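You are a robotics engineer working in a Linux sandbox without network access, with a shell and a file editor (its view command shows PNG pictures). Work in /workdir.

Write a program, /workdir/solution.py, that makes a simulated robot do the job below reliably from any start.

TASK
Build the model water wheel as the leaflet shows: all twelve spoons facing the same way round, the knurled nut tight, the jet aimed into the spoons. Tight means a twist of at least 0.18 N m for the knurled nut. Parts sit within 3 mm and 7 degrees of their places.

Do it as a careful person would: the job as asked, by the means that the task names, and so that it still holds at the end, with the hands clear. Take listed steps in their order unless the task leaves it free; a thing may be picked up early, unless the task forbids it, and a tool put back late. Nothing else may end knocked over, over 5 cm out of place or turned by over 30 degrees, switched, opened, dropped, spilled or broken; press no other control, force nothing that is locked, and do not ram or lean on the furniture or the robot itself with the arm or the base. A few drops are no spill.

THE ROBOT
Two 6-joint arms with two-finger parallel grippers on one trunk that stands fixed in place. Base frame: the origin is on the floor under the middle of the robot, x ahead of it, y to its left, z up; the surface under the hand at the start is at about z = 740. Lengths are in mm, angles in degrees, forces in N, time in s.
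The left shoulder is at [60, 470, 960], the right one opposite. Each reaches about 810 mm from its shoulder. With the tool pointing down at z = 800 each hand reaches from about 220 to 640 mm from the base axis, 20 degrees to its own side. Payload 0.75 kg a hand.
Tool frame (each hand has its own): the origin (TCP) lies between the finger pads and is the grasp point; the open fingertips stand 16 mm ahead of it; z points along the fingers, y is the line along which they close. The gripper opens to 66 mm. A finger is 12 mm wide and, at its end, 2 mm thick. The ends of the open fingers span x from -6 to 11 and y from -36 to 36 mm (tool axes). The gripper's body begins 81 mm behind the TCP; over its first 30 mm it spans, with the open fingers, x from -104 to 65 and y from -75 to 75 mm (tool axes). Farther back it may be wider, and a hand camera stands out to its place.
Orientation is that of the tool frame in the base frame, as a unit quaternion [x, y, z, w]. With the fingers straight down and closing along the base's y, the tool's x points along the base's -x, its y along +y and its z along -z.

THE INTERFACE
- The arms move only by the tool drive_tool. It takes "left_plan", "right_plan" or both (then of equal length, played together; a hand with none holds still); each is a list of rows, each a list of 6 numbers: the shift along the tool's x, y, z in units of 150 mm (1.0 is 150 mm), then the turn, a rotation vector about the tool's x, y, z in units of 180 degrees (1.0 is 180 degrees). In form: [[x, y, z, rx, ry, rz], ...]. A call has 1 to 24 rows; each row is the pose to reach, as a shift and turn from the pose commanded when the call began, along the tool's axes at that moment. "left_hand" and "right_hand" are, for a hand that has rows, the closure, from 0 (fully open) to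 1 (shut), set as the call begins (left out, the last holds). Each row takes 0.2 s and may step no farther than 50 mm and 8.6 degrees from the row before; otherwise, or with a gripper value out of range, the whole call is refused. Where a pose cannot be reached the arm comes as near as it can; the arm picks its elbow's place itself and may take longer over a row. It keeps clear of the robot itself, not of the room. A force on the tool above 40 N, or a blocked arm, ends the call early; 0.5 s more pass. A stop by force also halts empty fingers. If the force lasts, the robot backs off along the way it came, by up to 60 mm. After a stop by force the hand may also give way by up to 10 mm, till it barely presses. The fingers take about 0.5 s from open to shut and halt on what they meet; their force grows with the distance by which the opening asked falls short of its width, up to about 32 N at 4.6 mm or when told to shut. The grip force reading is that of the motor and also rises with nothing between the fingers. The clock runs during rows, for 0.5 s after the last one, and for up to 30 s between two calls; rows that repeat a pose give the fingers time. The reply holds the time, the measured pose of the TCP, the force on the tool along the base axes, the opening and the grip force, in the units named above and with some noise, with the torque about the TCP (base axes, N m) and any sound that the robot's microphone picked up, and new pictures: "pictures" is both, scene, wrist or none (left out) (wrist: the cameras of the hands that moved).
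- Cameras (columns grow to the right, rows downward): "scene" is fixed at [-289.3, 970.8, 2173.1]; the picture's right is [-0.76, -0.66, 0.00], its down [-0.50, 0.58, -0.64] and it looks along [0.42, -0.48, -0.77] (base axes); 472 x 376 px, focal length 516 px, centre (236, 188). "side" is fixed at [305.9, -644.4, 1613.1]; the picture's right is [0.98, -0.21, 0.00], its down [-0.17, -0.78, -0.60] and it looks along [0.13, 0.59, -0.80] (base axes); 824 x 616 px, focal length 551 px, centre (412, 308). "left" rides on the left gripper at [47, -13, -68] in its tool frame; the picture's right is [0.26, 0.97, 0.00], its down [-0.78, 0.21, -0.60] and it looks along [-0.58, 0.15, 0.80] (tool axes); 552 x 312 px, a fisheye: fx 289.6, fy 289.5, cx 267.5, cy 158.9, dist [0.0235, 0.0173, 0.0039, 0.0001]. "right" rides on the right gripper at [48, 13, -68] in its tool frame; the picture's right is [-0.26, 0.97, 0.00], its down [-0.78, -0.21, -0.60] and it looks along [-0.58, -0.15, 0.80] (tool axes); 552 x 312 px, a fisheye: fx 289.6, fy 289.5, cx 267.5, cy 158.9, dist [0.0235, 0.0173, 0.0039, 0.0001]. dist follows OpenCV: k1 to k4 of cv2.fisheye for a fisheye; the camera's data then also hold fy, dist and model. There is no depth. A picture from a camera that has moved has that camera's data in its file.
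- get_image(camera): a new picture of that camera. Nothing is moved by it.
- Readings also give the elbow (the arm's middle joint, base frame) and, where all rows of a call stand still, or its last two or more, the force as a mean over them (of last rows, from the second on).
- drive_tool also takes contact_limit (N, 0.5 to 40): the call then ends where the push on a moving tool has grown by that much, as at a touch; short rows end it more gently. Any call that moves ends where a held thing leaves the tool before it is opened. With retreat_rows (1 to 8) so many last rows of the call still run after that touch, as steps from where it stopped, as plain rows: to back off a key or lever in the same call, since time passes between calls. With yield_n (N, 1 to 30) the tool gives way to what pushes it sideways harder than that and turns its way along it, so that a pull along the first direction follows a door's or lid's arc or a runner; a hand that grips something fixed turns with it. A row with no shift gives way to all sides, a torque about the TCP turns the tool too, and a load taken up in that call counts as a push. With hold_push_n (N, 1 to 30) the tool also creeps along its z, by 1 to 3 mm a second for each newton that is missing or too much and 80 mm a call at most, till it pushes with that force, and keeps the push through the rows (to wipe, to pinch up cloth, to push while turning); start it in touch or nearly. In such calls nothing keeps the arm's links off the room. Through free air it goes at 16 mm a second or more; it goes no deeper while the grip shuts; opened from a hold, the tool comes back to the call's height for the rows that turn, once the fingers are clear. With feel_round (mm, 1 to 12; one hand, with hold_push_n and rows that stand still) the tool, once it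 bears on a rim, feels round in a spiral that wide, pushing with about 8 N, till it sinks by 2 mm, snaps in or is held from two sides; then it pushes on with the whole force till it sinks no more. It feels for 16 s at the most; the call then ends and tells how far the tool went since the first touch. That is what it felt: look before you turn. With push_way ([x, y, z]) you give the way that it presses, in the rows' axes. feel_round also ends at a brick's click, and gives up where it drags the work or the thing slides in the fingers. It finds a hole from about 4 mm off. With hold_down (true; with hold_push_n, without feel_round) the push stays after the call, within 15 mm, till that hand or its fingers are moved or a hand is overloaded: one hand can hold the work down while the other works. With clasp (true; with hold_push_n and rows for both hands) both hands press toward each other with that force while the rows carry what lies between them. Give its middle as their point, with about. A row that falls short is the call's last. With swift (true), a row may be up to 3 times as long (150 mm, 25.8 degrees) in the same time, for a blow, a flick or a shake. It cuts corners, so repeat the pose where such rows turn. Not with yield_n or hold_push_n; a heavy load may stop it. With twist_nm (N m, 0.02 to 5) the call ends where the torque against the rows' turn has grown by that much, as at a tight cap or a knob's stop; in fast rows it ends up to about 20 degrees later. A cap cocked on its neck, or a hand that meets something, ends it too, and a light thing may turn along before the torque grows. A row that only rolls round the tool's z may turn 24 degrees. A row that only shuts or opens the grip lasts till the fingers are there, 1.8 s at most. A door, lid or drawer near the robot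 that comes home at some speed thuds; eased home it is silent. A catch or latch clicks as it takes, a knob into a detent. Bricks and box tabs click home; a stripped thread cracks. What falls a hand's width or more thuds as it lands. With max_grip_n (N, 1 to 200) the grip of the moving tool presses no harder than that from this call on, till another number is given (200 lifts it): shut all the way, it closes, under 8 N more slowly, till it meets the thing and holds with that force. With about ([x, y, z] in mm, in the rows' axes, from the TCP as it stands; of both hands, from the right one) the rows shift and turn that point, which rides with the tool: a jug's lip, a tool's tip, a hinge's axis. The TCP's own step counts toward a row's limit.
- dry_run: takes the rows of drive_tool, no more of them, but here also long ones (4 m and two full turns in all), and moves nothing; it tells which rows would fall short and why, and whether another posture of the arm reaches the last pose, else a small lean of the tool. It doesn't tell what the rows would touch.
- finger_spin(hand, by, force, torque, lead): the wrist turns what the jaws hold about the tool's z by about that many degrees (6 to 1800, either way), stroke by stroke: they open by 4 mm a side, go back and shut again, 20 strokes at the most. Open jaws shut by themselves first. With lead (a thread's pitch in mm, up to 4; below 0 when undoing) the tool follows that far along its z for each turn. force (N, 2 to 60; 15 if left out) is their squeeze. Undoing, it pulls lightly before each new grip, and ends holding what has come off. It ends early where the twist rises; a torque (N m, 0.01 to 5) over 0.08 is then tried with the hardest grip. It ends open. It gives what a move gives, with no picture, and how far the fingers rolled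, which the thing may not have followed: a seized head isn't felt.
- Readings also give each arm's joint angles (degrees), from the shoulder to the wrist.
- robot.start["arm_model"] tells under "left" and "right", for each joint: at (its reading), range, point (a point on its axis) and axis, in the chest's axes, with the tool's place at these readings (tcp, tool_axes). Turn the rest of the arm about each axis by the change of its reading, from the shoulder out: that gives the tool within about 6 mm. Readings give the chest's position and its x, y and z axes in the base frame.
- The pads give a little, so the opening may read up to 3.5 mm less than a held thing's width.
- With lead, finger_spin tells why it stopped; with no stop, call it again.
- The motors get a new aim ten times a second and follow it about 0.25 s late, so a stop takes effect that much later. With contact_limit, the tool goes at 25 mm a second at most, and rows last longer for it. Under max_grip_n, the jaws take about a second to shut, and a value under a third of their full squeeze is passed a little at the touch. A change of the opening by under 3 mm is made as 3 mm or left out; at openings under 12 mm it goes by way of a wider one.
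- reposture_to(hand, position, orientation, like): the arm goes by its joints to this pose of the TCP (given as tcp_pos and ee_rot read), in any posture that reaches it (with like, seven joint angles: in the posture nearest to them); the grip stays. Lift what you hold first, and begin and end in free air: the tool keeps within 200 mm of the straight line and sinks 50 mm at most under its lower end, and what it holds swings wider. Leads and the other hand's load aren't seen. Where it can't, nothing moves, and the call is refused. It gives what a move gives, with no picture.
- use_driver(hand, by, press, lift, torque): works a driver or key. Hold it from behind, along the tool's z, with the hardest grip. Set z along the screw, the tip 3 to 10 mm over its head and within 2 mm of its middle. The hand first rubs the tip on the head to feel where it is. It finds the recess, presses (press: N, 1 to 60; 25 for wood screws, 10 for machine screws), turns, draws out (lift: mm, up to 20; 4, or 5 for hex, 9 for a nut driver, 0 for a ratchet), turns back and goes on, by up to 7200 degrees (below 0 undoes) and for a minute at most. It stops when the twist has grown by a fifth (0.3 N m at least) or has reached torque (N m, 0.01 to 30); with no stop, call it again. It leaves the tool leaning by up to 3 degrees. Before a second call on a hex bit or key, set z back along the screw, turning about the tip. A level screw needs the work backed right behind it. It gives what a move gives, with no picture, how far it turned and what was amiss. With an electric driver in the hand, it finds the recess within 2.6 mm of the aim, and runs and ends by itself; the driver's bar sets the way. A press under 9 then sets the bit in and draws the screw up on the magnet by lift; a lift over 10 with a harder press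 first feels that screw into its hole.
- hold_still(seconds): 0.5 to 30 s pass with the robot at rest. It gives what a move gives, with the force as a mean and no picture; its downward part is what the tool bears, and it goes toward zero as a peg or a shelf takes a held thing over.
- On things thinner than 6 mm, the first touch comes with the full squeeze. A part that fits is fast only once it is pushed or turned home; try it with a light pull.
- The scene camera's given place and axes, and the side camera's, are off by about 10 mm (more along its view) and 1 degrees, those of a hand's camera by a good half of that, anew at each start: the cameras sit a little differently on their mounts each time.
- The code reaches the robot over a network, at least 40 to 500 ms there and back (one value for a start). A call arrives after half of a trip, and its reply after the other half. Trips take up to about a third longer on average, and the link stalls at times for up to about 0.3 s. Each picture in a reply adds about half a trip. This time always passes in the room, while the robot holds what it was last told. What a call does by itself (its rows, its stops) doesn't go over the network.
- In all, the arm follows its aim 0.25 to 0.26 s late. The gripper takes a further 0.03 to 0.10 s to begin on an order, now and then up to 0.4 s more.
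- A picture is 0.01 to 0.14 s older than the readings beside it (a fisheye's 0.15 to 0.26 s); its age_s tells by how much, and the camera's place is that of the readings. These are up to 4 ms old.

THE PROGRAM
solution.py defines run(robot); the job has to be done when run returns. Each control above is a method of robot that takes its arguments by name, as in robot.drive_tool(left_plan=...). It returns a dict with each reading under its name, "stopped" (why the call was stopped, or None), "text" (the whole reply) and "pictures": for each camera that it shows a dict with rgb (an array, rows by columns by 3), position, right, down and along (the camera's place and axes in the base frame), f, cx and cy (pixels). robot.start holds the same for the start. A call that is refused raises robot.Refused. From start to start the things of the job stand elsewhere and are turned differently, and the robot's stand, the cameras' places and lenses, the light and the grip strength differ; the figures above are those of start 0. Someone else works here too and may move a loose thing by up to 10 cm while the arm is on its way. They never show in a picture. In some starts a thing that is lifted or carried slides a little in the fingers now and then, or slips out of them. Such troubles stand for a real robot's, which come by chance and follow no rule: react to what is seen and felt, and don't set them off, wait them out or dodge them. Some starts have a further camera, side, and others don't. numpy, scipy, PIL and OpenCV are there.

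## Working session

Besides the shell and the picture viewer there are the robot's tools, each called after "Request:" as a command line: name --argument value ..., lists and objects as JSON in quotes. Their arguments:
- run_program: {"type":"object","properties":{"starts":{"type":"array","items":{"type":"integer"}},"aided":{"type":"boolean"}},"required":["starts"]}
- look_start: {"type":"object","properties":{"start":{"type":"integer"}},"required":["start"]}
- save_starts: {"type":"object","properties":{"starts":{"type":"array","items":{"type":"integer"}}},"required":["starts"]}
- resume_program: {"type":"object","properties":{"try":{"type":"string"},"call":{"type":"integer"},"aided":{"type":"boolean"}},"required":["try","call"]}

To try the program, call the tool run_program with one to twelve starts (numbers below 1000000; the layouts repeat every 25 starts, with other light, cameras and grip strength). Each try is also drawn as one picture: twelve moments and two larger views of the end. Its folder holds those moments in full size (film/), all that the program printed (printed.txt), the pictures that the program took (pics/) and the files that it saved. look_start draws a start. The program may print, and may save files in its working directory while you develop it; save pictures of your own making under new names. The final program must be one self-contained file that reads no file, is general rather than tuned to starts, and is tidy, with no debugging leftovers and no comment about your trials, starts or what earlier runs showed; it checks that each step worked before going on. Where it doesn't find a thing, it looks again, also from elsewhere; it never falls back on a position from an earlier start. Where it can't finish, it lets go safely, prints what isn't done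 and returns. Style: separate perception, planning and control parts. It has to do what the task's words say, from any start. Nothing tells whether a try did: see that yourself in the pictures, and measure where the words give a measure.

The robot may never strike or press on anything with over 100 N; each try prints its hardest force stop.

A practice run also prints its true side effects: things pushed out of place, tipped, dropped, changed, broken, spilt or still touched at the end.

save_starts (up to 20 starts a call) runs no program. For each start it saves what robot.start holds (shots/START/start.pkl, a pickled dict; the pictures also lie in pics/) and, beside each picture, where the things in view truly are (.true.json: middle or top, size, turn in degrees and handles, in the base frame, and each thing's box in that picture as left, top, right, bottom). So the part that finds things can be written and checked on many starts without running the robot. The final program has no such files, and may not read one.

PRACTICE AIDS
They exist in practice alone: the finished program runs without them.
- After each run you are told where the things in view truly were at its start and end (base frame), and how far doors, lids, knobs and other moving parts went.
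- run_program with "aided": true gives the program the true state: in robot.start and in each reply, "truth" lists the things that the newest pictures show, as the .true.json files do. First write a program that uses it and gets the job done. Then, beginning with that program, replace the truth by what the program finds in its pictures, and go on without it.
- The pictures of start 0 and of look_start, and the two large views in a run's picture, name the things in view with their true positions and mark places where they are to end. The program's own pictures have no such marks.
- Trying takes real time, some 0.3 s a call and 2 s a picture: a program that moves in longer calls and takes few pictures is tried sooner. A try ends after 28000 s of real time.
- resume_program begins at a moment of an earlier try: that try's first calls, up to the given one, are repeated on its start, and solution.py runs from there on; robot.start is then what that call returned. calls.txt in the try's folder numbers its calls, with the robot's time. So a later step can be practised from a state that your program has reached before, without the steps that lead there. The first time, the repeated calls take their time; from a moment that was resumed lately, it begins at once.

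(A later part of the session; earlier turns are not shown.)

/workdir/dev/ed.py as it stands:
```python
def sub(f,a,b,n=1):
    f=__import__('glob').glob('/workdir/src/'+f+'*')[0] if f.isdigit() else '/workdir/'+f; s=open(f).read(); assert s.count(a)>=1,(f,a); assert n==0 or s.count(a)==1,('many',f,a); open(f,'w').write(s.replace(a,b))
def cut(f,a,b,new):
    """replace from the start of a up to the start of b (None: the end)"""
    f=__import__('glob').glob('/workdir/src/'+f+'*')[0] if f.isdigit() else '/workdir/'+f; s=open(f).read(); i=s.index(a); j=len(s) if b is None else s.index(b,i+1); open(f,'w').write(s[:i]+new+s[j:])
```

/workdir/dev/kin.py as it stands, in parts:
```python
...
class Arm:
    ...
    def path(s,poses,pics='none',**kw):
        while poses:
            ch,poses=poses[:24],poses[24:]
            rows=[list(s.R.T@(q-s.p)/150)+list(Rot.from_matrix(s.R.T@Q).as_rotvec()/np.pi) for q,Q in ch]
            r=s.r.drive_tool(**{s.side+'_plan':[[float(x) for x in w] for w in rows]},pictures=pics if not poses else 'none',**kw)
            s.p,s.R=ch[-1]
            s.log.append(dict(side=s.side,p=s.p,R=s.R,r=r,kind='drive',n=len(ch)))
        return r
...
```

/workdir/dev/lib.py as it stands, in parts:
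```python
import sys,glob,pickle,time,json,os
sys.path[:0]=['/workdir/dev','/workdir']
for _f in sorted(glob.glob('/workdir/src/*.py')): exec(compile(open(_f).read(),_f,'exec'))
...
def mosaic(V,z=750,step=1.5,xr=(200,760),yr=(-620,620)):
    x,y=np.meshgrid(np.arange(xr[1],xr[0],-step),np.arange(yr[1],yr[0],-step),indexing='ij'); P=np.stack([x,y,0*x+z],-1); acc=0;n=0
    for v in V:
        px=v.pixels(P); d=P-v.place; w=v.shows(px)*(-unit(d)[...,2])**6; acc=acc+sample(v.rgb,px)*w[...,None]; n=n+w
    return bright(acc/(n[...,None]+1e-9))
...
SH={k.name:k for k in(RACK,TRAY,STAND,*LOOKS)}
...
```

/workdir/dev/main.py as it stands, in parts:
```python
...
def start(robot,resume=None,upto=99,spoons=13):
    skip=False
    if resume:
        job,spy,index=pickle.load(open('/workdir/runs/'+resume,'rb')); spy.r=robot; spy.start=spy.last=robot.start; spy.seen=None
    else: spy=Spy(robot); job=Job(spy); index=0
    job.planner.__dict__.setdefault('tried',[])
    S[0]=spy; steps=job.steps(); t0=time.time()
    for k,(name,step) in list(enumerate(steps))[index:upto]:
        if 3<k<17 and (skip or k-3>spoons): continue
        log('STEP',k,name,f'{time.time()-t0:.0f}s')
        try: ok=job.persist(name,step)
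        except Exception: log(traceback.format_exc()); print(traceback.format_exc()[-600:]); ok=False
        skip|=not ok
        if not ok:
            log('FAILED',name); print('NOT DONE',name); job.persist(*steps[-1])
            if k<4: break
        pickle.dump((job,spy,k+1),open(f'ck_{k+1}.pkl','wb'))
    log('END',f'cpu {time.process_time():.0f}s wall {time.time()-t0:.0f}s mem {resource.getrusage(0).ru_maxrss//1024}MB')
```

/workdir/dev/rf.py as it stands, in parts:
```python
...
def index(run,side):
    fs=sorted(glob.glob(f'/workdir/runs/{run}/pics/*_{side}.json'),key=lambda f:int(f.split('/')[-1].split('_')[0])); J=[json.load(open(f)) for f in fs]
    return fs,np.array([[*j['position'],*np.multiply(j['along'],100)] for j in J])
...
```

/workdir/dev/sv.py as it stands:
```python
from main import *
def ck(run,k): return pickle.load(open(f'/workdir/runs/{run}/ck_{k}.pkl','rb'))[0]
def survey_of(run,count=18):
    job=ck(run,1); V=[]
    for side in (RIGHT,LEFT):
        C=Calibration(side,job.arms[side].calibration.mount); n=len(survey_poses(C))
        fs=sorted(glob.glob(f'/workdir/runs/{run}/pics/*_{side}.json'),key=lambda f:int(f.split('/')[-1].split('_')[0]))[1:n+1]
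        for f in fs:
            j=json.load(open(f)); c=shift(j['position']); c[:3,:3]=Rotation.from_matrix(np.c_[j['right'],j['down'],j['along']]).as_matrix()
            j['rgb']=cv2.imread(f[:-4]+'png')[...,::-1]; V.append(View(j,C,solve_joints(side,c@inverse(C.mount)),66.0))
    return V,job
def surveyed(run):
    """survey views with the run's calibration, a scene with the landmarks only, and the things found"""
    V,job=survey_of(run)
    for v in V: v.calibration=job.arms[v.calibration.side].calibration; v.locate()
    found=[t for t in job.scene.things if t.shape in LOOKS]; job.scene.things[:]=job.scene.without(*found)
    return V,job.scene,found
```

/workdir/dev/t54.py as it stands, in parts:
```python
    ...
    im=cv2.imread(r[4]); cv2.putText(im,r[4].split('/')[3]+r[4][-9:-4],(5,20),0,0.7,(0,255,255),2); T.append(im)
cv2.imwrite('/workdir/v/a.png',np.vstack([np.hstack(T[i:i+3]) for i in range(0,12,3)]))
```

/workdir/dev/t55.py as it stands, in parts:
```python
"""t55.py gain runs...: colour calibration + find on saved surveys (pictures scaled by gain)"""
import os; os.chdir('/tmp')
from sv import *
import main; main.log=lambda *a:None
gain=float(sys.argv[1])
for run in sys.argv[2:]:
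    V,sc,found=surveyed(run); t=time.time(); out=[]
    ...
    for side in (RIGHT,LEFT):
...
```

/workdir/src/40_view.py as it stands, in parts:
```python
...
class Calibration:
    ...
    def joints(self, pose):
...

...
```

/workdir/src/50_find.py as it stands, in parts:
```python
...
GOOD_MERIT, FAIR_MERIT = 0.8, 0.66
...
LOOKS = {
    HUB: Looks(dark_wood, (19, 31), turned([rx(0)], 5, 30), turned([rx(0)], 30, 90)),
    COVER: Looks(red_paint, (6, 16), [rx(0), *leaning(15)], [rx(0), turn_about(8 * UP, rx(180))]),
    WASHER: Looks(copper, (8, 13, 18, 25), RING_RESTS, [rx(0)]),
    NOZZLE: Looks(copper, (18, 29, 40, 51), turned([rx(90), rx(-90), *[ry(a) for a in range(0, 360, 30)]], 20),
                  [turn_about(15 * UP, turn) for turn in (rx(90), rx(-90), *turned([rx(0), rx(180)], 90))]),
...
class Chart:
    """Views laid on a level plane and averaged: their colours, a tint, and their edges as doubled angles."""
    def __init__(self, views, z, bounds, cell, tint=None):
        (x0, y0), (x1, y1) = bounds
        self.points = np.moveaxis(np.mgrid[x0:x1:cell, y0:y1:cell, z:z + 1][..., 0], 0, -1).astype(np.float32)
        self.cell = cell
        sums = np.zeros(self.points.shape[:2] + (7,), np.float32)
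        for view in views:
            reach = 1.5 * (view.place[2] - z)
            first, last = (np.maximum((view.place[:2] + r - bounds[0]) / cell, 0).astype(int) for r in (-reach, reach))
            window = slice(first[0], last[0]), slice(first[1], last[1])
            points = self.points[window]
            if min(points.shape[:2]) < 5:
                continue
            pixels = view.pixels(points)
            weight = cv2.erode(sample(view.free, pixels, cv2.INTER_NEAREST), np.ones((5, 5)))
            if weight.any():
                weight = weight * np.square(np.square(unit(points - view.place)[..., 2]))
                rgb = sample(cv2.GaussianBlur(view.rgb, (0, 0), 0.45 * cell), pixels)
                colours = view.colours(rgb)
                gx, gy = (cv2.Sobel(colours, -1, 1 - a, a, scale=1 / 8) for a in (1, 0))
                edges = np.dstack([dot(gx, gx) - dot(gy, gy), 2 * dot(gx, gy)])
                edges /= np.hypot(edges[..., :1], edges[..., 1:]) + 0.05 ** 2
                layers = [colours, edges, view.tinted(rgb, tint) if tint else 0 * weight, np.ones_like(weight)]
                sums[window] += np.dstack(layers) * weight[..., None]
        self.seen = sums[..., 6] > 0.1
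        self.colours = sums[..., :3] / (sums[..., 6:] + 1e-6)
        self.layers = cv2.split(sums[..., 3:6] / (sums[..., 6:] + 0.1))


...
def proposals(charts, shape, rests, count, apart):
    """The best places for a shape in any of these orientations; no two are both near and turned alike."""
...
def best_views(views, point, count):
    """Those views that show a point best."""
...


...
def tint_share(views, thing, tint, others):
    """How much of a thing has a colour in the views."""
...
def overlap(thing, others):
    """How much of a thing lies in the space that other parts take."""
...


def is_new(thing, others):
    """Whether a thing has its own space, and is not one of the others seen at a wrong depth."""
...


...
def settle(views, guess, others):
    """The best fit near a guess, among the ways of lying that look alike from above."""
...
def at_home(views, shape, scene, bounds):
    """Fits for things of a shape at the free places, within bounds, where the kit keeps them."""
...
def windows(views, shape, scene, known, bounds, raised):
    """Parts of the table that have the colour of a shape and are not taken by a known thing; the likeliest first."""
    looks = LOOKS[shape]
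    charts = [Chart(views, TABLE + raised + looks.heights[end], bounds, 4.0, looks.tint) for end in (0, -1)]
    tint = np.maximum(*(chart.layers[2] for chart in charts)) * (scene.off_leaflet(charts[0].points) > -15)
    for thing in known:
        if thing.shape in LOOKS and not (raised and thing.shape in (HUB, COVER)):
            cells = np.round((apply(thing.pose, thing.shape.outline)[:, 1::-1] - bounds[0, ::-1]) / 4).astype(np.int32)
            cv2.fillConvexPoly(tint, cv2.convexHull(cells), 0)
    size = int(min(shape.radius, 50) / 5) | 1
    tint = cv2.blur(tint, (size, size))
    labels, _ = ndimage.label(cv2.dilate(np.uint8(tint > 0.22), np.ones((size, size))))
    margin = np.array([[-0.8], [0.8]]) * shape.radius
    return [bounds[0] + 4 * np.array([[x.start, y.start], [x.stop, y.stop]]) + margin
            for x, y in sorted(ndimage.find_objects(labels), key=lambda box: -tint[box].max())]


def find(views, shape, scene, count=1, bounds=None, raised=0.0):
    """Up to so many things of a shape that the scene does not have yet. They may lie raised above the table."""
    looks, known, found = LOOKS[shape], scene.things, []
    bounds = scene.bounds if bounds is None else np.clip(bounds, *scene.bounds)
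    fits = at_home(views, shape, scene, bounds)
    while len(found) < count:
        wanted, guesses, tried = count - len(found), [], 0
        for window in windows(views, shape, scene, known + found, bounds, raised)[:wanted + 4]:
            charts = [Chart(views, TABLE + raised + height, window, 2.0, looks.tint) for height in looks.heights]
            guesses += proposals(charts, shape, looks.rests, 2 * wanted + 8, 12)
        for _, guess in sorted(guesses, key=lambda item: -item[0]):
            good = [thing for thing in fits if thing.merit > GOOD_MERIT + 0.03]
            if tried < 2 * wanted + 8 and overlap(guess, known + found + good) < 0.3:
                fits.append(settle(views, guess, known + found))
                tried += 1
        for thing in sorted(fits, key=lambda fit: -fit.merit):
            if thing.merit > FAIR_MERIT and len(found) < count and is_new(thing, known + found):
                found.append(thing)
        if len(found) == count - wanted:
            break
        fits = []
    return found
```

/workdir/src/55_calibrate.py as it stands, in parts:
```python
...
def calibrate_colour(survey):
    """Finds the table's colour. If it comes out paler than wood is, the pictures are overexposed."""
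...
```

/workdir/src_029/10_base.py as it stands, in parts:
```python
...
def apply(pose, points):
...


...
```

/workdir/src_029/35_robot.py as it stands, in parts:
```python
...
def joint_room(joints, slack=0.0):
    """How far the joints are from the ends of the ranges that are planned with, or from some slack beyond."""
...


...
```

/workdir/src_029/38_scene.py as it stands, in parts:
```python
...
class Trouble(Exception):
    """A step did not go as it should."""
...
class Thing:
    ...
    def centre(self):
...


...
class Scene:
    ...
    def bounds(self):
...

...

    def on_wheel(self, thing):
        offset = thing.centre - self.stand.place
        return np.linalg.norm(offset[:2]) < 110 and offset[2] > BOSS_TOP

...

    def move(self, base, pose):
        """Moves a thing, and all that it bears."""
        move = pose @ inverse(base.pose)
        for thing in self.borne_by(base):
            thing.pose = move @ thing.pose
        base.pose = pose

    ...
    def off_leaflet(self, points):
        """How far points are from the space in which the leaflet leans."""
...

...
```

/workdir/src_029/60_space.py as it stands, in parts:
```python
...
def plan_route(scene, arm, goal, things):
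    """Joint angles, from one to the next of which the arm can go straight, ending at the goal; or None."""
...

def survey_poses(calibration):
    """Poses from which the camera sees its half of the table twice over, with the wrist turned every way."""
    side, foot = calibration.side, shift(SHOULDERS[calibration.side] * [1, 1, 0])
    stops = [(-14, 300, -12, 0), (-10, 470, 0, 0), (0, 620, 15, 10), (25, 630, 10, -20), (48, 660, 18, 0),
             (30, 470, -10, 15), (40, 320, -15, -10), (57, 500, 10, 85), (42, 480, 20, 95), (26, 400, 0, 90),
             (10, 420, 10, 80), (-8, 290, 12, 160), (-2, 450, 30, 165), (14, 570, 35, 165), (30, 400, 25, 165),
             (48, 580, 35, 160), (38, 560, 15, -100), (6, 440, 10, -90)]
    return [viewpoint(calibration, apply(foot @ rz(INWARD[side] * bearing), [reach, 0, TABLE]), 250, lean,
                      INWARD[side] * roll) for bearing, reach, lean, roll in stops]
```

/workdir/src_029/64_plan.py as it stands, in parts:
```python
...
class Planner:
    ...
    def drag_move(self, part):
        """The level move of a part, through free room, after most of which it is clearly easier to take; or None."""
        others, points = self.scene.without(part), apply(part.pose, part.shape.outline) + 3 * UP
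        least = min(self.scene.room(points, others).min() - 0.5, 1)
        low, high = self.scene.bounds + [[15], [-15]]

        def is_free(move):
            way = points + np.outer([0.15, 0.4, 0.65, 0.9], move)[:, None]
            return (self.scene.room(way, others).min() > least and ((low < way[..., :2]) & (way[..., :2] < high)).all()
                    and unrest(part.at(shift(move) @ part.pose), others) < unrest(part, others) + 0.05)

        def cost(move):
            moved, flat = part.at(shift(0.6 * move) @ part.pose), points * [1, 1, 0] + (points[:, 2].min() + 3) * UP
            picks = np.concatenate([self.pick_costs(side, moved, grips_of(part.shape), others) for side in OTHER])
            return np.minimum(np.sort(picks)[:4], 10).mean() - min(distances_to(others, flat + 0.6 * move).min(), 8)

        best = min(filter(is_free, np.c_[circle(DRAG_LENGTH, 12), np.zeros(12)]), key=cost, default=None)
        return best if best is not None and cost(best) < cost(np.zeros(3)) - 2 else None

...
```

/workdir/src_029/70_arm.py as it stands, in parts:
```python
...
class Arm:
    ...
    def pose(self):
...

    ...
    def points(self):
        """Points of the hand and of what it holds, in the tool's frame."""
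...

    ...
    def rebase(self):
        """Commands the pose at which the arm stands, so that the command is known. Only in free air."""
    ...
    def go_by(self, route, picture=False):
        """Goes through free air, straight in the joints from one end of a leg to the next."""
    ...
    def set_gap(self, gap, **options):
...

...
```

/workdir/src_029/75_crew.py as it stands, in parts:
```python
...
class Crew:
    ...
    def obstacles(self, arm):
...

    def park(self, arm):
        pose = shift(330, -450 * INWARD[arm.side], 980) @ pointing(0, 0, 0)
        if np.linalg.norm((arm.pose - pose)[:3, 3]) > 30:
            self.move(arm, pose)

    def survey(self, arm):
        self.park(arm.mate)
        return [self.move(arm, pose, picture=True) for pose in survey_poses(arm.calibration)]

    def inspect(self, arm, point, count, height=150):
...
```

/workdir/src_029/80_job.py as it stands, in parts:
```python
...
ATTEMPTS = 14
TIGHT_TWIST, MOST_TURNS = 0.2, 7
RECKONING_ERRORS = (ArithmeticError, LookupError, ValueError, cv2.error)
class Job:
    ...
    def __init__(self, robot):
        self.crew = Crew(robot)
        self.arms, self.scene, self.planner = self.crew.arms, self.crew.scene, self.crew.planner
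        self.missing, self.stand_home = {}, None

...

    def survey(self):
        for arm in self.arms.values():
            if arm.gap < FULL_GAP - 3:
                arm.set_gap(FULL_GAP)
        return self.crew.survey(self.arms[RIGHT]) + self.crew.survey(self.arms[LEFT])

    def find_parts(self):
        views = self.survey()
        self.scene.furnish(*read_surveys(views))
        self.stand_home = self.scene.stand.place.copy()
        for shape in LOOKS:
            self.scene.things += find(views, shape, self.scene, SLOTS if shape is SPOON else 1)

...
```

```bash
cd /workdir && cat > dev/t56.py <<'E'
"""t56.py run shape gain: trace the finder"""
import os; os.chdir('/tmp')
from sv import *
import main; main.log=lambda *a:None
run,shape,gain=sys.argv[1],SH[sys.argv[2]],float(sys.argv[3])
V,sc,found=surveyed(run)
for v in V: v.rgb=np.uint8(np.clip(v.rgb*gain,0,255))
for side in (RIGHT,LEFT):
    vs=[v for v in V if v.calibration.side==side]; calibrate_colour(vs+vs[:1])
true=[t for t in found if t.shape is shape][0]; order=list(LOOKS); sc.things+=[t for t in found if order.index(t.shape)<order.index(shape)]
print('true',true.centre,true.pose[2,:3]); s=settle(V,true,sc.things); print('settled',s.merit,tint_share(best_views(V,s.centre,6),s,LOOKS[shape].tint,sc.things))
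for w in windows(V,shape,sc,sc.things,sc.bounds,0): print(np.round(w).tolist(), (np.clip(true.centre[:2],*w)==true.centre[:2]).all())
old=lib.settle; op=lib.proposals
def st(v,g,o):
    r=old(v,g,o); print(np.round(g.centre),np.round(g.pose[2,:3],1),'->',np.round(r.centre),np.round(r.pose[2,:3],1),round(r.merit,2),round(overlap(r,o),2)); return r
def pr(*a):
    r=op(*a); print('prop',[(round(float(x),2),np.round(t.centre).astype(int).tolist()) for x,t in r[:4]]); return r
lib.settle=st; lib.proposals=pr
find(V,shape,sc)
ch=Chart(V,758,sc.bounds,1.5,LOOKS[shape].tint); m=mosaic(V,758,1.5,sc.bounds[:,0],sc.bounds[:,1]); t=cv2.cvtColor(np.uint8(255*ch.layers[2][::-1,::-1]),8)
cv2.imwrite('/workdir/v/a.png',np.hstack([m[:400,:810],t[:400,:810]]))
E
cd dev; python3 t56.py 029_start63 pulley 1; cp ../v/a.png /tmp/a1.png;  python3 t56.py 029_start69 washer 1.6; python3 -c "
import cv2,numpy as np
cv2.imwrite('/workdir/v/a.png',np.vstack([cv2.imread('/tmp/a1.png'),cv2.imread('/workdir/v/a.png')]))"
```

```text
true [ 660.14 -394.    756.46] [-0.18  0.18  0.97]
settled 0.8268990175539805 0.655157940169715
[[264.0, -517.0], [862.0, 641.0]] True
[[356.0, 559.0], [434.0, 629.0]] False
prop [(0.8, [520, -385, 768]), (0.79, [706, -153, 758]), (0.75, [500, 135, 758]), (0.75, [392, -27, 758])]
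prop [(0.27, [406, 615, 775]), (0.17, [382, 611, 775]), (0.13, [418, 597, 775]), (0.12, [398, 589, 758])]
[ 520. -385.  768.] [0. 0. 1.] -> [ 521. -386.  765.] [ 0.2 -0.2  1. ] 0.49 0.0
[ 706. -153.  758.] [0. 1. 0.] -> [ 713. -157.  750.] [ 0.3  0.9 -0.2] 0.2 0.0
[500. 135. 758.] [0. 1. 0.] -> [498. 128. 738.] [0.9 0.4 0.3] 0.25 0.0
[392. -27. 758.] [0. 1. 0.] -> [394. -29. 753.] [0.8 0.4 0.4] 0.2 0.0
[390. -49. 758.] [0. 1. 0.] -> [387. -47. 754.] [0.6 0.7 0.3] 0.18 0.0
[528. 133. 758.] [0. 1. 0.] -> [530. 137. 754.] [0.9 0.3 0.4] 0.16 0.0
[ 434. -103.  758.] [0. 1. 0.] -> [ 433. -102.  746.] [ 0.6  0.7 -0.4] 0.23 0.0
[394.  -5. 758.] [0. 1. 0.] -> [400.  -4. 741.] [0.8 0.4 0.3] 0.28 0.0
[ 416. -101.  758.] [0. 1. 0.] -> [ 405. -101.  748.] [ 0.3  0.9 -0.3] 0.22 0.0
[388. -73. 758.] [0. 1. 0.] -> [388. -81. 752.] [0.1 1.  0. ] 0.27 0.0
true [ 343.84 -491.39  744.43] [-0.01  0.01  1.  ]
settled 0.9202099655634209 0.4598398564753251
[[313.0, -457.0], [417.0, -345.0]] False
[[329.0, 335.0], [665.0, 499.0]] False
[[333.0, -669.0], [681.0, -477.0]] True
[[313.0, 135.0], [385.0, 271.0]] False
[[425.0, 155.0], [613.0, 319.0]] False
[[277.0, 519.0], [673.0, 587.0]] False
[[309.0, 243.0], [385.0, 363.0]] False
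[[313.0, -529.0], [393.0, -445.0]] True
[[365.0, 291.0], [481.0, 359.0]] False
[[537.0, 123.0], [613.0, 191.0]] False
[[657.0, 535.0], [809.0, 587.0]] False
[[397.0, -497.0], [485.0, -397.0]] False
[[505.0, 287.0], [613.0, 355.0]] False
[[277.0, 343.0], [329.0, 443.0]] False
[[309.0, -373.0], [377.0, -293.0]] False
[[365.0, 67.0], [449.0, 143.0]] False
[[277.0, -129.0], [329.0, -53.0]] False
[[277.0, -321.0], [329.0, -261.0]] False
[[509.0, 131.0], [565.0, 183.0]] False
prop [(0.68, [379, -395, 765]), (0.67, [367, -395, 765]), (0.55, [353, -439, 748]), (0.54, [353, -399, 748])]
prop [(0.87, [407, 403, 748]), (0.85, [617, 383, 758]), (0.79, [457, 411, 753]), (0.72, [547, 443, 748])]
prop [(0.65, [487, -543, 748]), (0.64, [345, -491, 748]), (0.57, [385, -641, 748]), (0.56, [403, -647, 748])]
prop [(0.92, [347, 217, 753]), (0.53, [353, 217, 758]), (0.43, [357, 181, 753]), (0.39, [345, 167, 748])]
prop [(0.83, [469, 281, 758]), (0.79, [545, 199, 765]), (0.66, [489, 217, 758]), (0.64, [489, 281, 758])]
[347. 217. 753.] [0. 1. 0.] -> [348. 218. 749.] [0.1 1.  0.1] 0.36 0.0
[407. 403. 748.] [0. 1. 0.] -> [403. 398. 747.] [-0.   1.  -0.1] 0.29 0.0
[617. 383. 758.] [0. 1. 0.] -> [610. 365. 772.] [0.1 1.  0.3] 0.39 0.0
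[469. 281. 758.] [0. 1. 0.] -> [465. 277. 754.] [ 0.  1. -0.] 0.35 0.0
[457. 411. 753.] [0. 1. 0.] -> [457. 415. 741.] [0.  1.  0.1] 0.4 0.0
[545. 199. 765.] [0. 1. 0.] -> [541. 195. 759.] [-0.1  1.   0.2] 0.35 0.0
[547. 443. 748.] [0. 1. 0.] -> [546. 445. 746.] [ 0.1  1.  -0. ] 0.36 0.0
[575. 429. 748.] [0. 1. 0.] -> [573. 433. 746.] [-0.1  1.   0.2] 0.28 0.0
[ 379. -395.  765.] [0. 1. 0.] -> [ 379. -395.  770.] [ 0.   1.  -0.1] 0.6 0.0
[545. 445. 748.] [0. 1. 0.] -> [546. 446. 749.] [ 0.  1. -0.] 0.33 0.0
```

View /workdir/v/a.png

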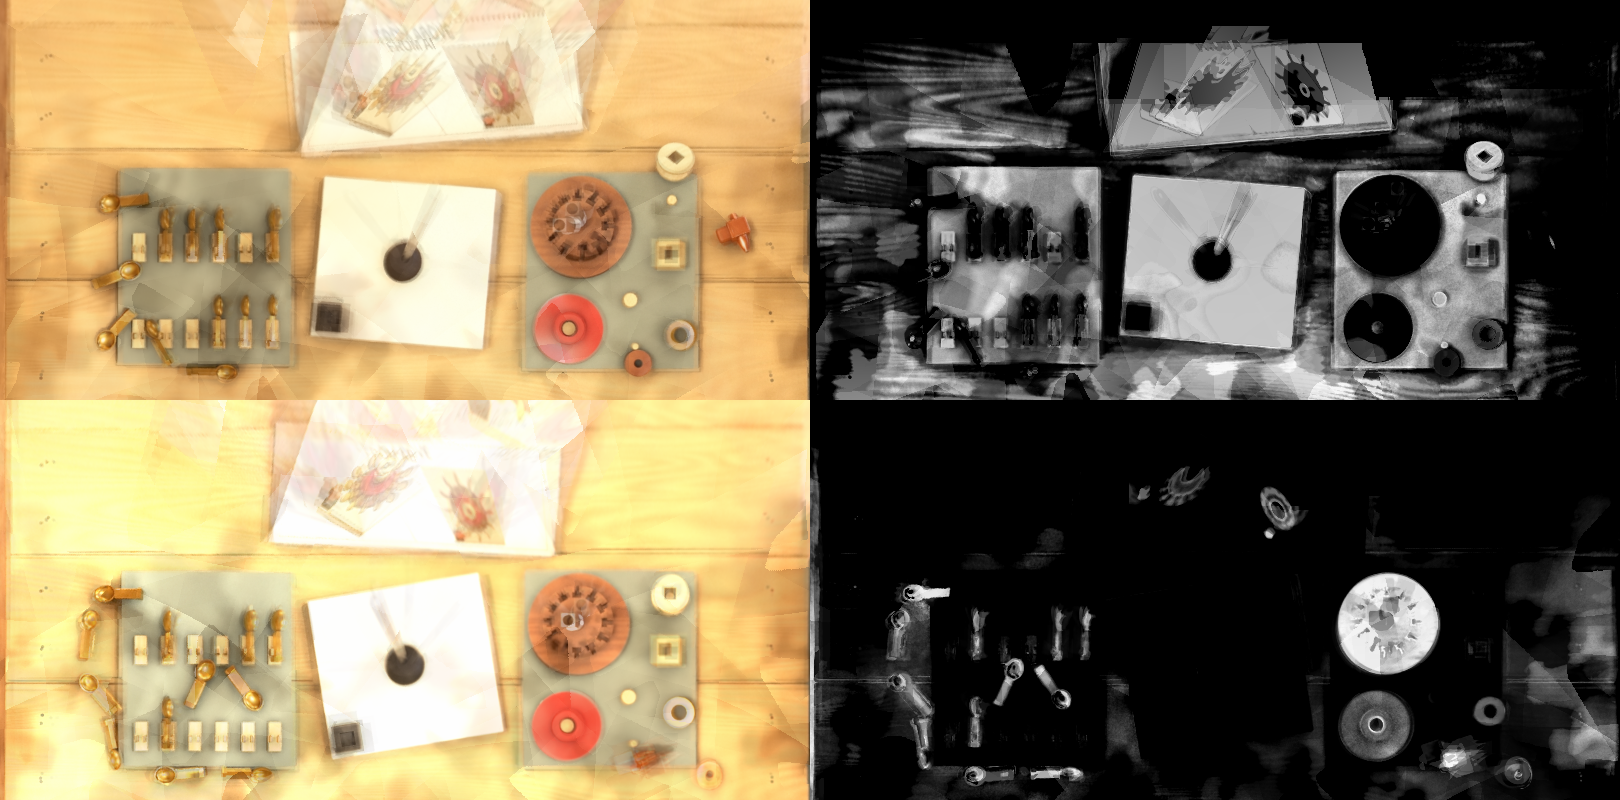

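```bash
cd /workdir && cat > /tmp/e3.py <<'E'
import sys; sys.path.insert(0,'/workdir/dev')
from ed import *
cut('50',"def find(views",None,'''def guesses_for(views, shape, scene, known, bounds, raised, count):
    """Places at which there may be a thing of a shape, beside the known things; the likeliest first."""
    looks, found = LOOKS[shape], []
    for window in windows(views, shape, scene, known, bounds, raised)[:count // 2]:
        charts = [Chart(views, TABLE + raised + height, window, 2.0, looks.tint) for height in looks.heights]
        found += proposals(charts, shape, looks.rests, count, 12)
    return [guess for _, guess in sorted(found, key=lambda item: -item[0])]


def find(views, shape, scene, count=1, bounds=None, raised=0.0):
    """Up to so many things of a shape that the scene does not have yet. They may lie raised above the table.

    A doubtful fit is taken only if a thorough search brings no better one.
    """
    bounds = scene.bounds if bounds is None else np.clip(bounds, *scene.bounds)
    fits, found = at_home(views, shape, scene, bounds), []
    for spare, least, handicap in ((8, GOOD_MERIT, 0.0), (48, FAIR_MERIT, 0.04)):
        wanted = 0
        while count - len(found) not in (0, wanted):
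            wanted, known = count - len(found), scene.things + found
            tries = 2 * wanted + spare
            for guess in guesses_for(views, shape, scene, known, bounds, raised, tries):
                if tries and overlap(guess, known + [fit for fit in fits if fit.merit > GOOD_MERIT + 0.03]) < 0.3:
                    fits.append(settle(views, guess, known))
                    fits[-1].merit -= handicap
                    tries -= 1
            for fit in sorted(fits, key=lambda thing: -thing.merit):
                if fit.merit > least and len(found) < count and is_new(fit, scene.things + found):
                    found.append(fit)
    return found
''')
sub('50',"""    looks, found = LOOKS[shape], []
    for window in""","""    looks, found = LOOKS[shape], []
    for window in""")
E
python3 /tmp/e3.py; sed -i 's/self.colours = sums/self.colours = sums/' src/50_find.py; cd dev; export OMP_NUM_THREADS=1 OPENBLAS_NUM_THREADS=1; (python3 t55.py 1 029_start{66,61,63,54} 024_start{39,40,42} > /tmp/o1 2>&1 &  python3 t55.py 1.6 029_start{51,57,69,71,73,74} > /tmp/o2 2>&1; wait); cat /tmp/o1 /tmp/o2
```

```text
029_start66 [5.48 0.03 0.39] [5.48 0.46 0.44] [5.05 0.49 0.5 ] [5.06 0.49 0.5 ] hub0.85 cov1.01 was1.02 noz0.87 pul0.85! nut1.09! 12 0.87  22s
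029_start61 [5.2  0.48 0.47] [5.2  0.48 0.47] [5.18 0.4  0.48] [5.19 0.46 0.48] hub0.87 cov1.06 was0.97 noz0.97 pul0.84 nut0.93 12 0.73  41s
029_start63 [5.22 0.47 0.45] [5.23 0.47 0.45] [5.22 0.46 0.46] [5.23 0.46 0.46] hub0.93 cov1.06 was1.05 noz1.00 pul0.78 nut1.05 12 0.84  32s
029_start54 [4.96 0.51 0.47] [4.96 0.5  0.47] [4.98 0.49 0.47] [4.98 0.49 0.47] hub0.94 cov1.07 was1.04 noz1.01 pul0.80 nut1.07 12 0.72  45s
024_start39 [5.2  0.35 0.45] [5.21 0.46 0.45] [5.16 0.42 0.44] [5.16 0.46 0.44] hub0.90 cov1.03 was1.03 noz0.88 pul0.81 nut1.06 12 0.80  36s
024_start40 [5.13 0.44 0.47] [5.13 0.46 0.47] [5.15 0.39 0.46] [5.15 0.46 0.46] hub0.90 cov1.07 was1.05 noz0.92 pul0.81 nut0.94 12 0.82  24s
024_start42 [5.26 0.42 0.46] [5.26 0.46 0.46] [5.21 0.41 0.42] [5.2  0.46 0.44] hub0.86 cov0.93 was0.94 noz0.93 pul0.86 nut0.95 12 0.75 ! 44s
029_start51 [5.03 0.48 0.45] [5.34 0.46 0.48] [5.09 0.49 0.46] [5.33 0.46 0.47] hub0.95 cov1.14 was1.03 noz1.02 pul0.89 nut1.02 12 0.73  39s
029_start57 [4.94 0.49 0.45] [5.3  0.46 0.48] [4.98 0.52 0.48] [5.32 0.46 0.51] hub0.90 cov1.07 was1.09 noz0.98 pul0.90 nut1.00 12 0.69  40s
029_start69 [5.01 0.53 0.46] [5.34 0.46 0.49] [5.14 0.45 0.44] [5.4  0.46 0.44] hub0.87 cov1.06 was0.88 pul0.90 nut0.87 12 0.77  58s
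029_start71 [5.14 0.41 0.46] [5.46 0.46 0.44] [5.17 0.44 0.47] [5.46 0.46 0.44] hub0.82 cov1.11 was1.11 pul0.86 nut0.96 12 0.79  61s
029_start73 [4.99 0.52 0.49] [5.35 0.46 0.52] [5.17 0.54 0.52] [5.46 0.46 0.5 ] hub0.94 cov0.95 was1.09 noz0.91 pul0.89 nut1.02 12 0.74  41s
029_start74 [5.04 0.52 0.45] [5.41 0.46 0.47] [5.03 0.5  0.47] [5.37 0.46 0.5 ] hub0.94 cov1.02 was0.85 pul0.87 nut1.03 12 0.73 ! 60s
```

```bash
cd /workdir/dev; export OMP_NUM_THREADS=1 OPENBLAS_NUM_THREADS=1; for s in 69 71 74; do python3 t56.py 029_start$s nozzle 1.6 > /tmp/o$s; head -2 /tmp/o$s; grep -c True /tmp/o$s; grep -- '->' /tmp/o$s | awk '{print $(NF-1), $0}' | sort -r | head -3; done; python3 t56.py 029_start71 nozzle 1 | head -3
```

```text
true [ 370.49 -394.65  773.51] [ 0.03 -0.02  1.  ]
settled 0.8765524702955522 0.7765161616239052
1
0.55 [ 546. -238.  758.] [ 0.5  0.  -0.9] -> [ 550. -240.  730.] [-0.2  0.1  1. ] 0.55 0.14
0.53 [ 550. -236.  758.] [0.5 0.  0.9] -> [ 557. -245.  757.] [ 0.  -1.  -0.3] 0.53 0.55
0.51 [ 572. -360.  758.] [ 1.  0. -0.] -> [ 574. -354.  746.] [ 0.2 -1.  -0.1] 0.51 0.31
true [ 319.25 -513.06  775.36] [0.02 0.03 1.  ]
settled 0.878968712153608 0.6187432094515363
1
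0.56 [505. 529. 791.] [ 0.5  0.  -0.9] -> [513. 531. 768.] [0.4 0.1 0.9] 0.56 0.0
0.56 [505. 529. 791.] [ 0.5  0.  -0.9] -> [513. 531. 768.] [0.4 0.1 0.9] 0.56 0.0
0.55 [475. 529. 791.] [-0.  0. -1.] -> [471. 533. 765.] [-0.1 -0.   1. ] 0.55 0.0
true [ 405.79 -448.61  752.62] [0.   1.   0.03]
settled 0.8388919285209346 0.6501759218680863
1
0.56 [427. 627. 791.] [ 0.9  0.  -0.5] -> [446. 640. 768.] [ 0.2 -0.8  0.6] 0.56 0.0
0.56 [427. 627. 791.] [ 0.9  0.  -0.5] -> [446. 640. 768.] [ 0.2 -0.8  0.6] 0.56 0.0
0.55 [415. 627. 791.] [ 1.  0. -0.] -> [433. 634. 768.] [-1.  -0.2  0.2] 0.55 0.0
true [ 319.25 -513.06  775.36] [0.02 0.03 1.  ]
settled 0.9549873187467353 0.8171818710640838
[[243.0, -577.0], [393.0, -447.0]] True
```

```bash
cd /workdir/dev; grep -E "^\[\[|prop" /tmp/o74 | tail -42 | cut -c1-170 | head -60; grep -- '->' /tmp/o74 | awk '{print $2,$3,$4}' | tr -d '[]' | tr '\n' ';'
```

```text
[[167.0, 83.0], [305.0, 509.0]] False
[[439.0, 379.0], [581.0, 525.0]] False
[[339.0, -629.0], [473.0, -503.0]] False
[[335.0, 267.0], [497.0, 433.0]] False
[[167.0, -73.0], [281.0, 125.0]] False
[[567.0, -161.0], [673.0, -35.0]] False
[[267.0, 163.0], [389.0, 265.0]] False
[[167.0, -341.0], [261.0, -183.0]] False
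[[167.0, -201.0], [249.0, -87.0]] False
[[263.0, 375.0], [369.0, 481.0]] False
[[535.0, 203.0], [729.0, 385.0]] False
[[455.0, 119.0], [565.0, 221.0]] False
[[363.0, -237.0], [501.0, -111.0]] False
[[223.0, 23.0], [321.0, 145.0]] False
[[319.0, -413.0], [401.0, -323.0]] False
[[523.0, 199.0], [621.0, 289.0]] False
[[427.0, 207.0], [509.0, 289.0]] False
prop [(0.66, [411, 627, 791]), (0.66, [421, 625, 791]), (0.65, [421, 625, 791]), (0.65, [411, 625, 791])]
prop [(0.58, [341, -385, 758]), (0.56, [351, -385, 758]), (0.56, [345, -403, 758]), (0.55, [357, -393, 758])]
prop [(0.53, [213, -465, 791]), (0.52, [213, -463, 791]), (0.51, [213, -451, 791]), (0.51, [213, -479, 791])]
prop [(0.49, [193, 133, 780]), (0.48, [187, 149, 758]), (0.48, [189, 131, 769]), (0.48, [191, 155, 769])]
prop [(0.54, [513, 453, 758]), (0.5, [509, 459, 758]), (0.5, [513, 455, 758]), (0.49, [511, 457, 758])]
prop [(0.66, [411, 627, 791]), (0.66, [421, 625, 791]), (0.65, [421, 625, 791]), (0.65, [411, 625, 791])]
prop [(0.58, [341, -385, 758]), (0.56, [351, -385, 758]), (0.56, [345, -403, 758]), (0.55, [357, -393, 758])]
prop [(0.53, [213, -465, 791]), (0.52, [213, -463, 791]), (0.51, [213, -451, 791]), (0.51, [213, -479, 791])]
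prop [(0.49, [193, 133, 780]), (0.48, [187, 149, 758]), (0.48, [189, 131, 769]), (0.48, [191, 155, 769])]
prop [(0.54, [513, 453, 758]), (0.5, [509, 459, 758]), (0.5, [513, 455, 758]), (0.49, [511, 457, 758])]
prop [(0.44, [401, -585, 758]), (0.42, [393, -579, 769]), (0.42, [395, -583, 758]), (0.42, [405, -585, 758])]
prop [(0.55, [387, 359, 758]), (0.55, [387, 363, 758]), (0.55, [387, 369, 758]), (0.53, [389, 363, 758])]
prop [(0.43, [187, 97, 758]), (0.42, [191, 101, 769]), (0.42, [185, 97, 758]), (0.41, [187, 95, 758])]
prop [(0.63, [637, -97, 780]), (0.62, [643, -91, 780]), (0.61, [641, -89, 780]), (0.6, [641, -93, 780])]
prop [(0.37, [329, 203, 769]), (0.35, [321, 219, 769]), (0.35, [315, 205, 780]), (0.35, [331, 213, 758])]
prop [(0.42, [191, -231, 769]), (0.41, [191, -253, 769]), (0.4, [193, -263, 769]), (0.4, [191, -261, 769])]
prop [(0.45, [189, -119, 758]), (0.43, [189, -121, 758]), (0.43, [189, -119, 758]), (0.43, [189, -135, 758])]
prop [(0.4, [307, 409, 758]), (0.35, [301, 409, 758]), (0.35, [301, 409, 758]), (0.34, [309, 409, 758])]
prop [(0.33, [573, 341, 791]), (0.31, [571, 343, 758]), (0.31, [569, 335, 758]), (0.31, [571, 339, 758])]
prop [(0.27, [511, 167, 758]), (0.25, [483, 203, 769]), (0.25, [501, 167, 758]), (0.25, [475, 193, 758])]
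prop [(0.67, [447, -215, 769]), (0.66, [421, -209, 758]), (0.66, [433, -195, 758]), (0.65, [439, -191, 758])]
prop [(0.29, [269, 69, 791]), (0.29, [271, 67, 791]), (0.29, [271, 71, 791]), (0.28, [269, 71, 791])]
prop [(0.58, [341, -385, 758]), (0.57, [345, -403, 758]), (0.56, [351, -385, 758]), (0.55, [351, -401, 758])]
prop [(0.27, [547, 261, 791]), (0.26, [547, 259, 791]), (0.26, [547, 257, 791]), (0.26, [547, 249, 791])]
prop [(0.32, [451, 249, 758]), (0.32, [451, 249, 758]), (0.3, [457, 249, 758]), (0.29, [469, 243, 769])]
627. 791. 0.5;625. 791. ;625. 791. -0.9;625. 791. ;627. 791. ;627. 791. -0.5;627. 791. -0.9;627. 791. -0.9;627. 791. 0.;625. 791. 0.5;421. -209. 758.;433. -195. 758.;627. 791. 0.5;625. 791. ;625. 791. -0.9;625. 791. ;439. -191. 758.;467. -181. 758.;419. -213. 758.;423. -209. 758.;437. -193. 758.;627. 791. ;419. -215. 758.;627. 791. -0.5;627. 791. -0.9;453. -185. 758.;435. -195. 758.;447. -187. 758.;435. -195. 758.;447. -215. 769.;627. 791. -0.9;627. 791. 0.;417. -217. 758.;441. -189. 758.;625. 791. 0.5;467. -181. 758.;439. -191. 758.;433. -197. 758.;465. -181. 758.;627. 791. -0.9;-97. 780. 0.9;467. -181. 758.;633. 780. -0.5;439. -221. 769.;471. -181. 758.;465. -181. 758.;423. -207. 758.;451. -185. 758.;629. 791. -0.9;-91. 780. 0.9;627. 791. 0.;627. 791. 0.;627. 791. ;627. 791. 0.;627. 791. ;625. 791. 0.5;461. -209. 780.;627. 791. 0.9;625. 791. -0.;631. 780. ;
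```

```bash
cd /workdir && cat > /tmp/e4.py <<'E'
import sys; sys.path.insert(0,'/workdir/dev')
from ed import *
cut('50',"def guesses_for","def find(",'''def guesses_for(views, shape, scene, known, bounds, raised, count):
    """Places at which there may be a thing of a shape, beside the known things; the likeliest first."""
    looks, found = LOOKS[shape], []
    for window in windows(views, shape, scene, known, bounds, raised)[:count // 2]:
        charts = [Chart(views, TABLE + raised + height, window, 2.0, looks.tint) for height in looks.heights]
        own = [item for item in proposals(charts, shape, looks.rests, count, 12) if scene.on_table(item[1].centre)]
        found += [(score - 0.01 * rank * (shape is not SPOON), guess) for rank, (score, guess) in enumerate(own)]
    return [guess for _, guess in sorted(found, key=lambda item: -item[0])]


''')
sub('38',"""    def on_wheel(self""","""    def on_table(self, points):
        low, high = self.bounds + [[15], [-15]]
        return ((low < points[..., :2]) & (points[..., :2] < high)).all(-1)

    def on_wheel(self""")
sub('50',"""    tint = np.maximum(*(chart.layers[2] for chart in charts)) * (scene.off_leaflet(charts[0].points) > -15)
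""","""    tint = np.maximum(*(chart.layers[2] for chart in charts))
    tint *= scene.on_table(charts[0].points) & (scene.off_leaflet(charts[0].points) > -15)
""")
sub('64',"""        low, high = self.scene.bounds + [[15], [-15]]

""","""
""")
sub('64',"""((low < way[..., :2]) & (way[..., :2] < high)).all()
""","""self.scene.on_table(way).all()
""")
sub('50',"""        self.colours = sums[..., :3]""","""        self.colours = sums[..., :3]""")
# repeated surveys look from elsewhere
sub('60','''def survey_poses(calibration):
    """Poses from which the camera sees its half of the table twice over, with the wrist turned every way."""
''','''def survey_poses(calibration, height=250, aside=0):
    """Poses from which the camera sees its half of the table twice over, with the wrist turned every way."""
''')
sub('60',"""apply(foot @ rz(INWARD[side] * bearing), [reach, 0, TABLE]), 250, lean,""","""apply(foot @ rz(INWARD[side] * bearing), [reach, aside, TABLE]), height, lean,""")
sub('75','''    def survey(self, arm):
        self.park(arm.mate)
        return [self.move(arm, pose, picture=True) for pose in survey_poses(arm.calibration)]
''','''    def survey(self, arm, height, aside):
        """Views of one half of the table. Places to which the arm has no way are left out."""
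        self.park(arm.mate)
        return [self.move(arm, pose, picture=True) for pose in survey_poses(arm.calibration, height, aside)
                if self.route(arm, pose) is not None]
''')
cut('75',"    def move(self","    def park(",'''    def route(self, arm, pose):
        goal = arm.calibration.joints(pose)
        return plan_route(self.scene, arm, goal, self.obstacles(arm)) if joint_room(goal, JOINT_SLACK) > 0 else None

    def move(self, arm, pose, picture=False):
        """Goes to a pose through free air."""
        if not arm.sure:
            with contextlib.suppress(Trouble):
                arm.rebase()
        route = self.route(arm, pose)
        if route is None:
            raise Trouble(f'the {arm.side} arm finds no free way')
        return arm.go_by(route, picture)

''')
cut('80',"    def survey(self","    def find_parts",'''    def survey(self):
        """Views of the whole table; each time from other places."""
        for arm in self.arms.values():
            if arm.gap < FULL_GAP - 3:
                arm.set_gap(FULL_GAP)
        height, aside = SURVEYS[self.surveys % len(SURVEYS)]
        self.surveys += 1
        return [view for side in (RIGHT, LEFT) for view in self.crew.survey(self.arms[side], height, aside)]

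''')
sub('80',"self.missing, self.stand_home = {}, None","self.missing, self.stand_home, self.surveys = {}, None, 0")
sub('80',"TIGHT_TWIST, MOST_TURNS","SURVEYS = ((250, 0), (215, 30), (235, -30), (195, 0))\nTIGHT_TWIST, MOST_TURNS")
sub('dev/main.py',"job.planner.__dict__.setdefault('tried',[])","job.planner.__dict__.setdefault('tried',[]); job.__dict__.setdefault('surveys',1)")
E
python3 /tmp/e4.py; cd dev; cat > t57.py <<'E'
import os; os.chdir('/tmp')
from sv import *
import main; main.log=lambda *a:None
for run in ('029_start66','029_start61','029_start73'):
  for k in (1,20):
    job=ck(run,k); crew=job.crew
    for h,a in SURVEYS:
        out=[]
        for side in (RIGHT,LEFT):
            arm=crew.arms[side]; j0=arm.joints.copy(); s=''
            arm.mate.things=lambda:[]
            for p in survey_poses(arm.calibration,h,a):
                r=crew.route(arm,p); s+='.' if r is not None else 'X'
                if r is not None: arm.joints=r[-1]
            arm.joints=j0; out.append(s)
        print(run,k,h,a,*out)
E
python3 t57.py;  (python3 t55.py 1 029_start{66,61,63,54} 024_start{39,40,42} > /tmp/o1 2>&1 &  python3 t55.py 1.6 029_start{69,71,74,58} > /tmp/o2 2>&1; wait); cat /tmp/o1 /tmp/o2
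```

```text
029_start66 1 250 0 .................. ..................
029_start66 1 215 30 .................. ..................
029_start66 1 235 -30 .................. ..................
029_start66 1 195 0 .................. ..................
029_start66 20 250 0 .................. ..................
029_start66 20 215 30 .................. ..................
029_start66 20 235 -30 .................. ..................
029_start66 20 195 0 .................. ..................
029_start61 1 250 0 .................. ..................
029_start61 1 215 30 .................. ..................
029_start61 1 235 -30 .................. ..................
029_start61 1 195 0 .................. ..................
029_start61 20 250 0 .................. ..................
029_start61 20 215 30 .................. ..................
029_start61 20 235 -30 .................. ..................
029_start61 20 195 0 .................. ..................
029_start73 1 250 0 .................. ..................
029_start73 1 215 30 .................. ..................
029_start73 1 235 -30 .................. ..................
029_start73 1 195 0 .................. ..................
029_start73 20 250 0 .................. ..................
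029_start73 20 215 30 .................. ..................
029_start73 20 235 -30 .................. ..................
029_start73 20 195 0 .................. ..................
029_start66 [5.48 0.03 0.39] [5.48 0.46 0.44] [5.05 0.49 0.5 ] [5.06 0.49 0.5 ] hub0.85 cov1.01 was1.02 noz0.87 pul0.85! nut1.09! 12 0.87  24s
029_start61 [5.2  0.48 0.47] [5.2  0.48 0.47] [5.18 0.4  0.48] [5.19 0.46 0.48] hub0.87 cov1.06 was0.97 noz0.97 pul0.84 nut0.93 12 0.73  42s
029_start63 [5.22 0.47 0.45] [5.23 0.47 0.45] [5.22 0.46 0.46] [5.23 0.46 0.46] hub0.93 cov1.06 was1.05 noz1.00 pul0.78 nut1.05 12 0.84  33s
029_start54 [4.96 0.51 0.47] [4.96 0.5  0.47] [4.98 0.49 0.47] [4.98 0.49 0.47] hub0.94 cov1.07 was1.04 noz1.01 pul0.80 nut1.07 12 0.72  50s
024_start39 [5.2  0.35 0.45] [5.21 0.46 0.45] [5.16 0.42 0.44] [5.16 0.46 0.44] hub0.90 cov1.03 was1.03 noz0.88 pul0.81 nut1.06 12 0.80  36s
024_start40 [5.13 0.44 0.47] [5.13 0.46 0.47] [5.15 0.39 0.46] [5.15 0.46 0.46] hub0.90 cov1.07 was1.05 noz0.92 pul0.81 nut0.94 12 0.82  23s
024_start42 [5.26 0.42 0.46] [5.26 0.46 0.46] [5.21 0.41 0.42] [5.2  0.46 0.44] hub0.86 cov0.93 was0.94 noz0.93 pul0.86 nut0.95 12 0.75 ! 37s
029_start69 [5.01 0.53 0.46] [5.34 0.46 0.49] [5.14 0.45 0.44] [5.4  0.46 0.44] hub0.87 cov1.06 was0.88 noz0.88 pul0.90 nut0.87 12 0.77  44s
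029_start71 [5.14 0.41 0.46] [5.46 0.46 0.44] [5.17 0.44 0.47] [5.46 0.46 0.44] hub0.82 cov1.11 was1.11 noz0.86 pul0.86 nut0.96 12 0.79  43s
029_start74 [5.04 0.52 0.45] [5.41 0.46 0.47] [5.03 0.5  0.47] [5.37 0.46 0.5 ] hub0.94 cov1.02 was0.85 noz0.84 pul0.87 nut1.03 12 0.73 ! 38s
029_start58 [4.98 0.5  0.46] [5.36 0.46 0.49] [4.88 0.53 0.5 ] [5.24 0.46 0.54] hub0.95 cov1.10 was1.15 noz0.88 pul0.91 nut1.03 12 0.73  34s
```

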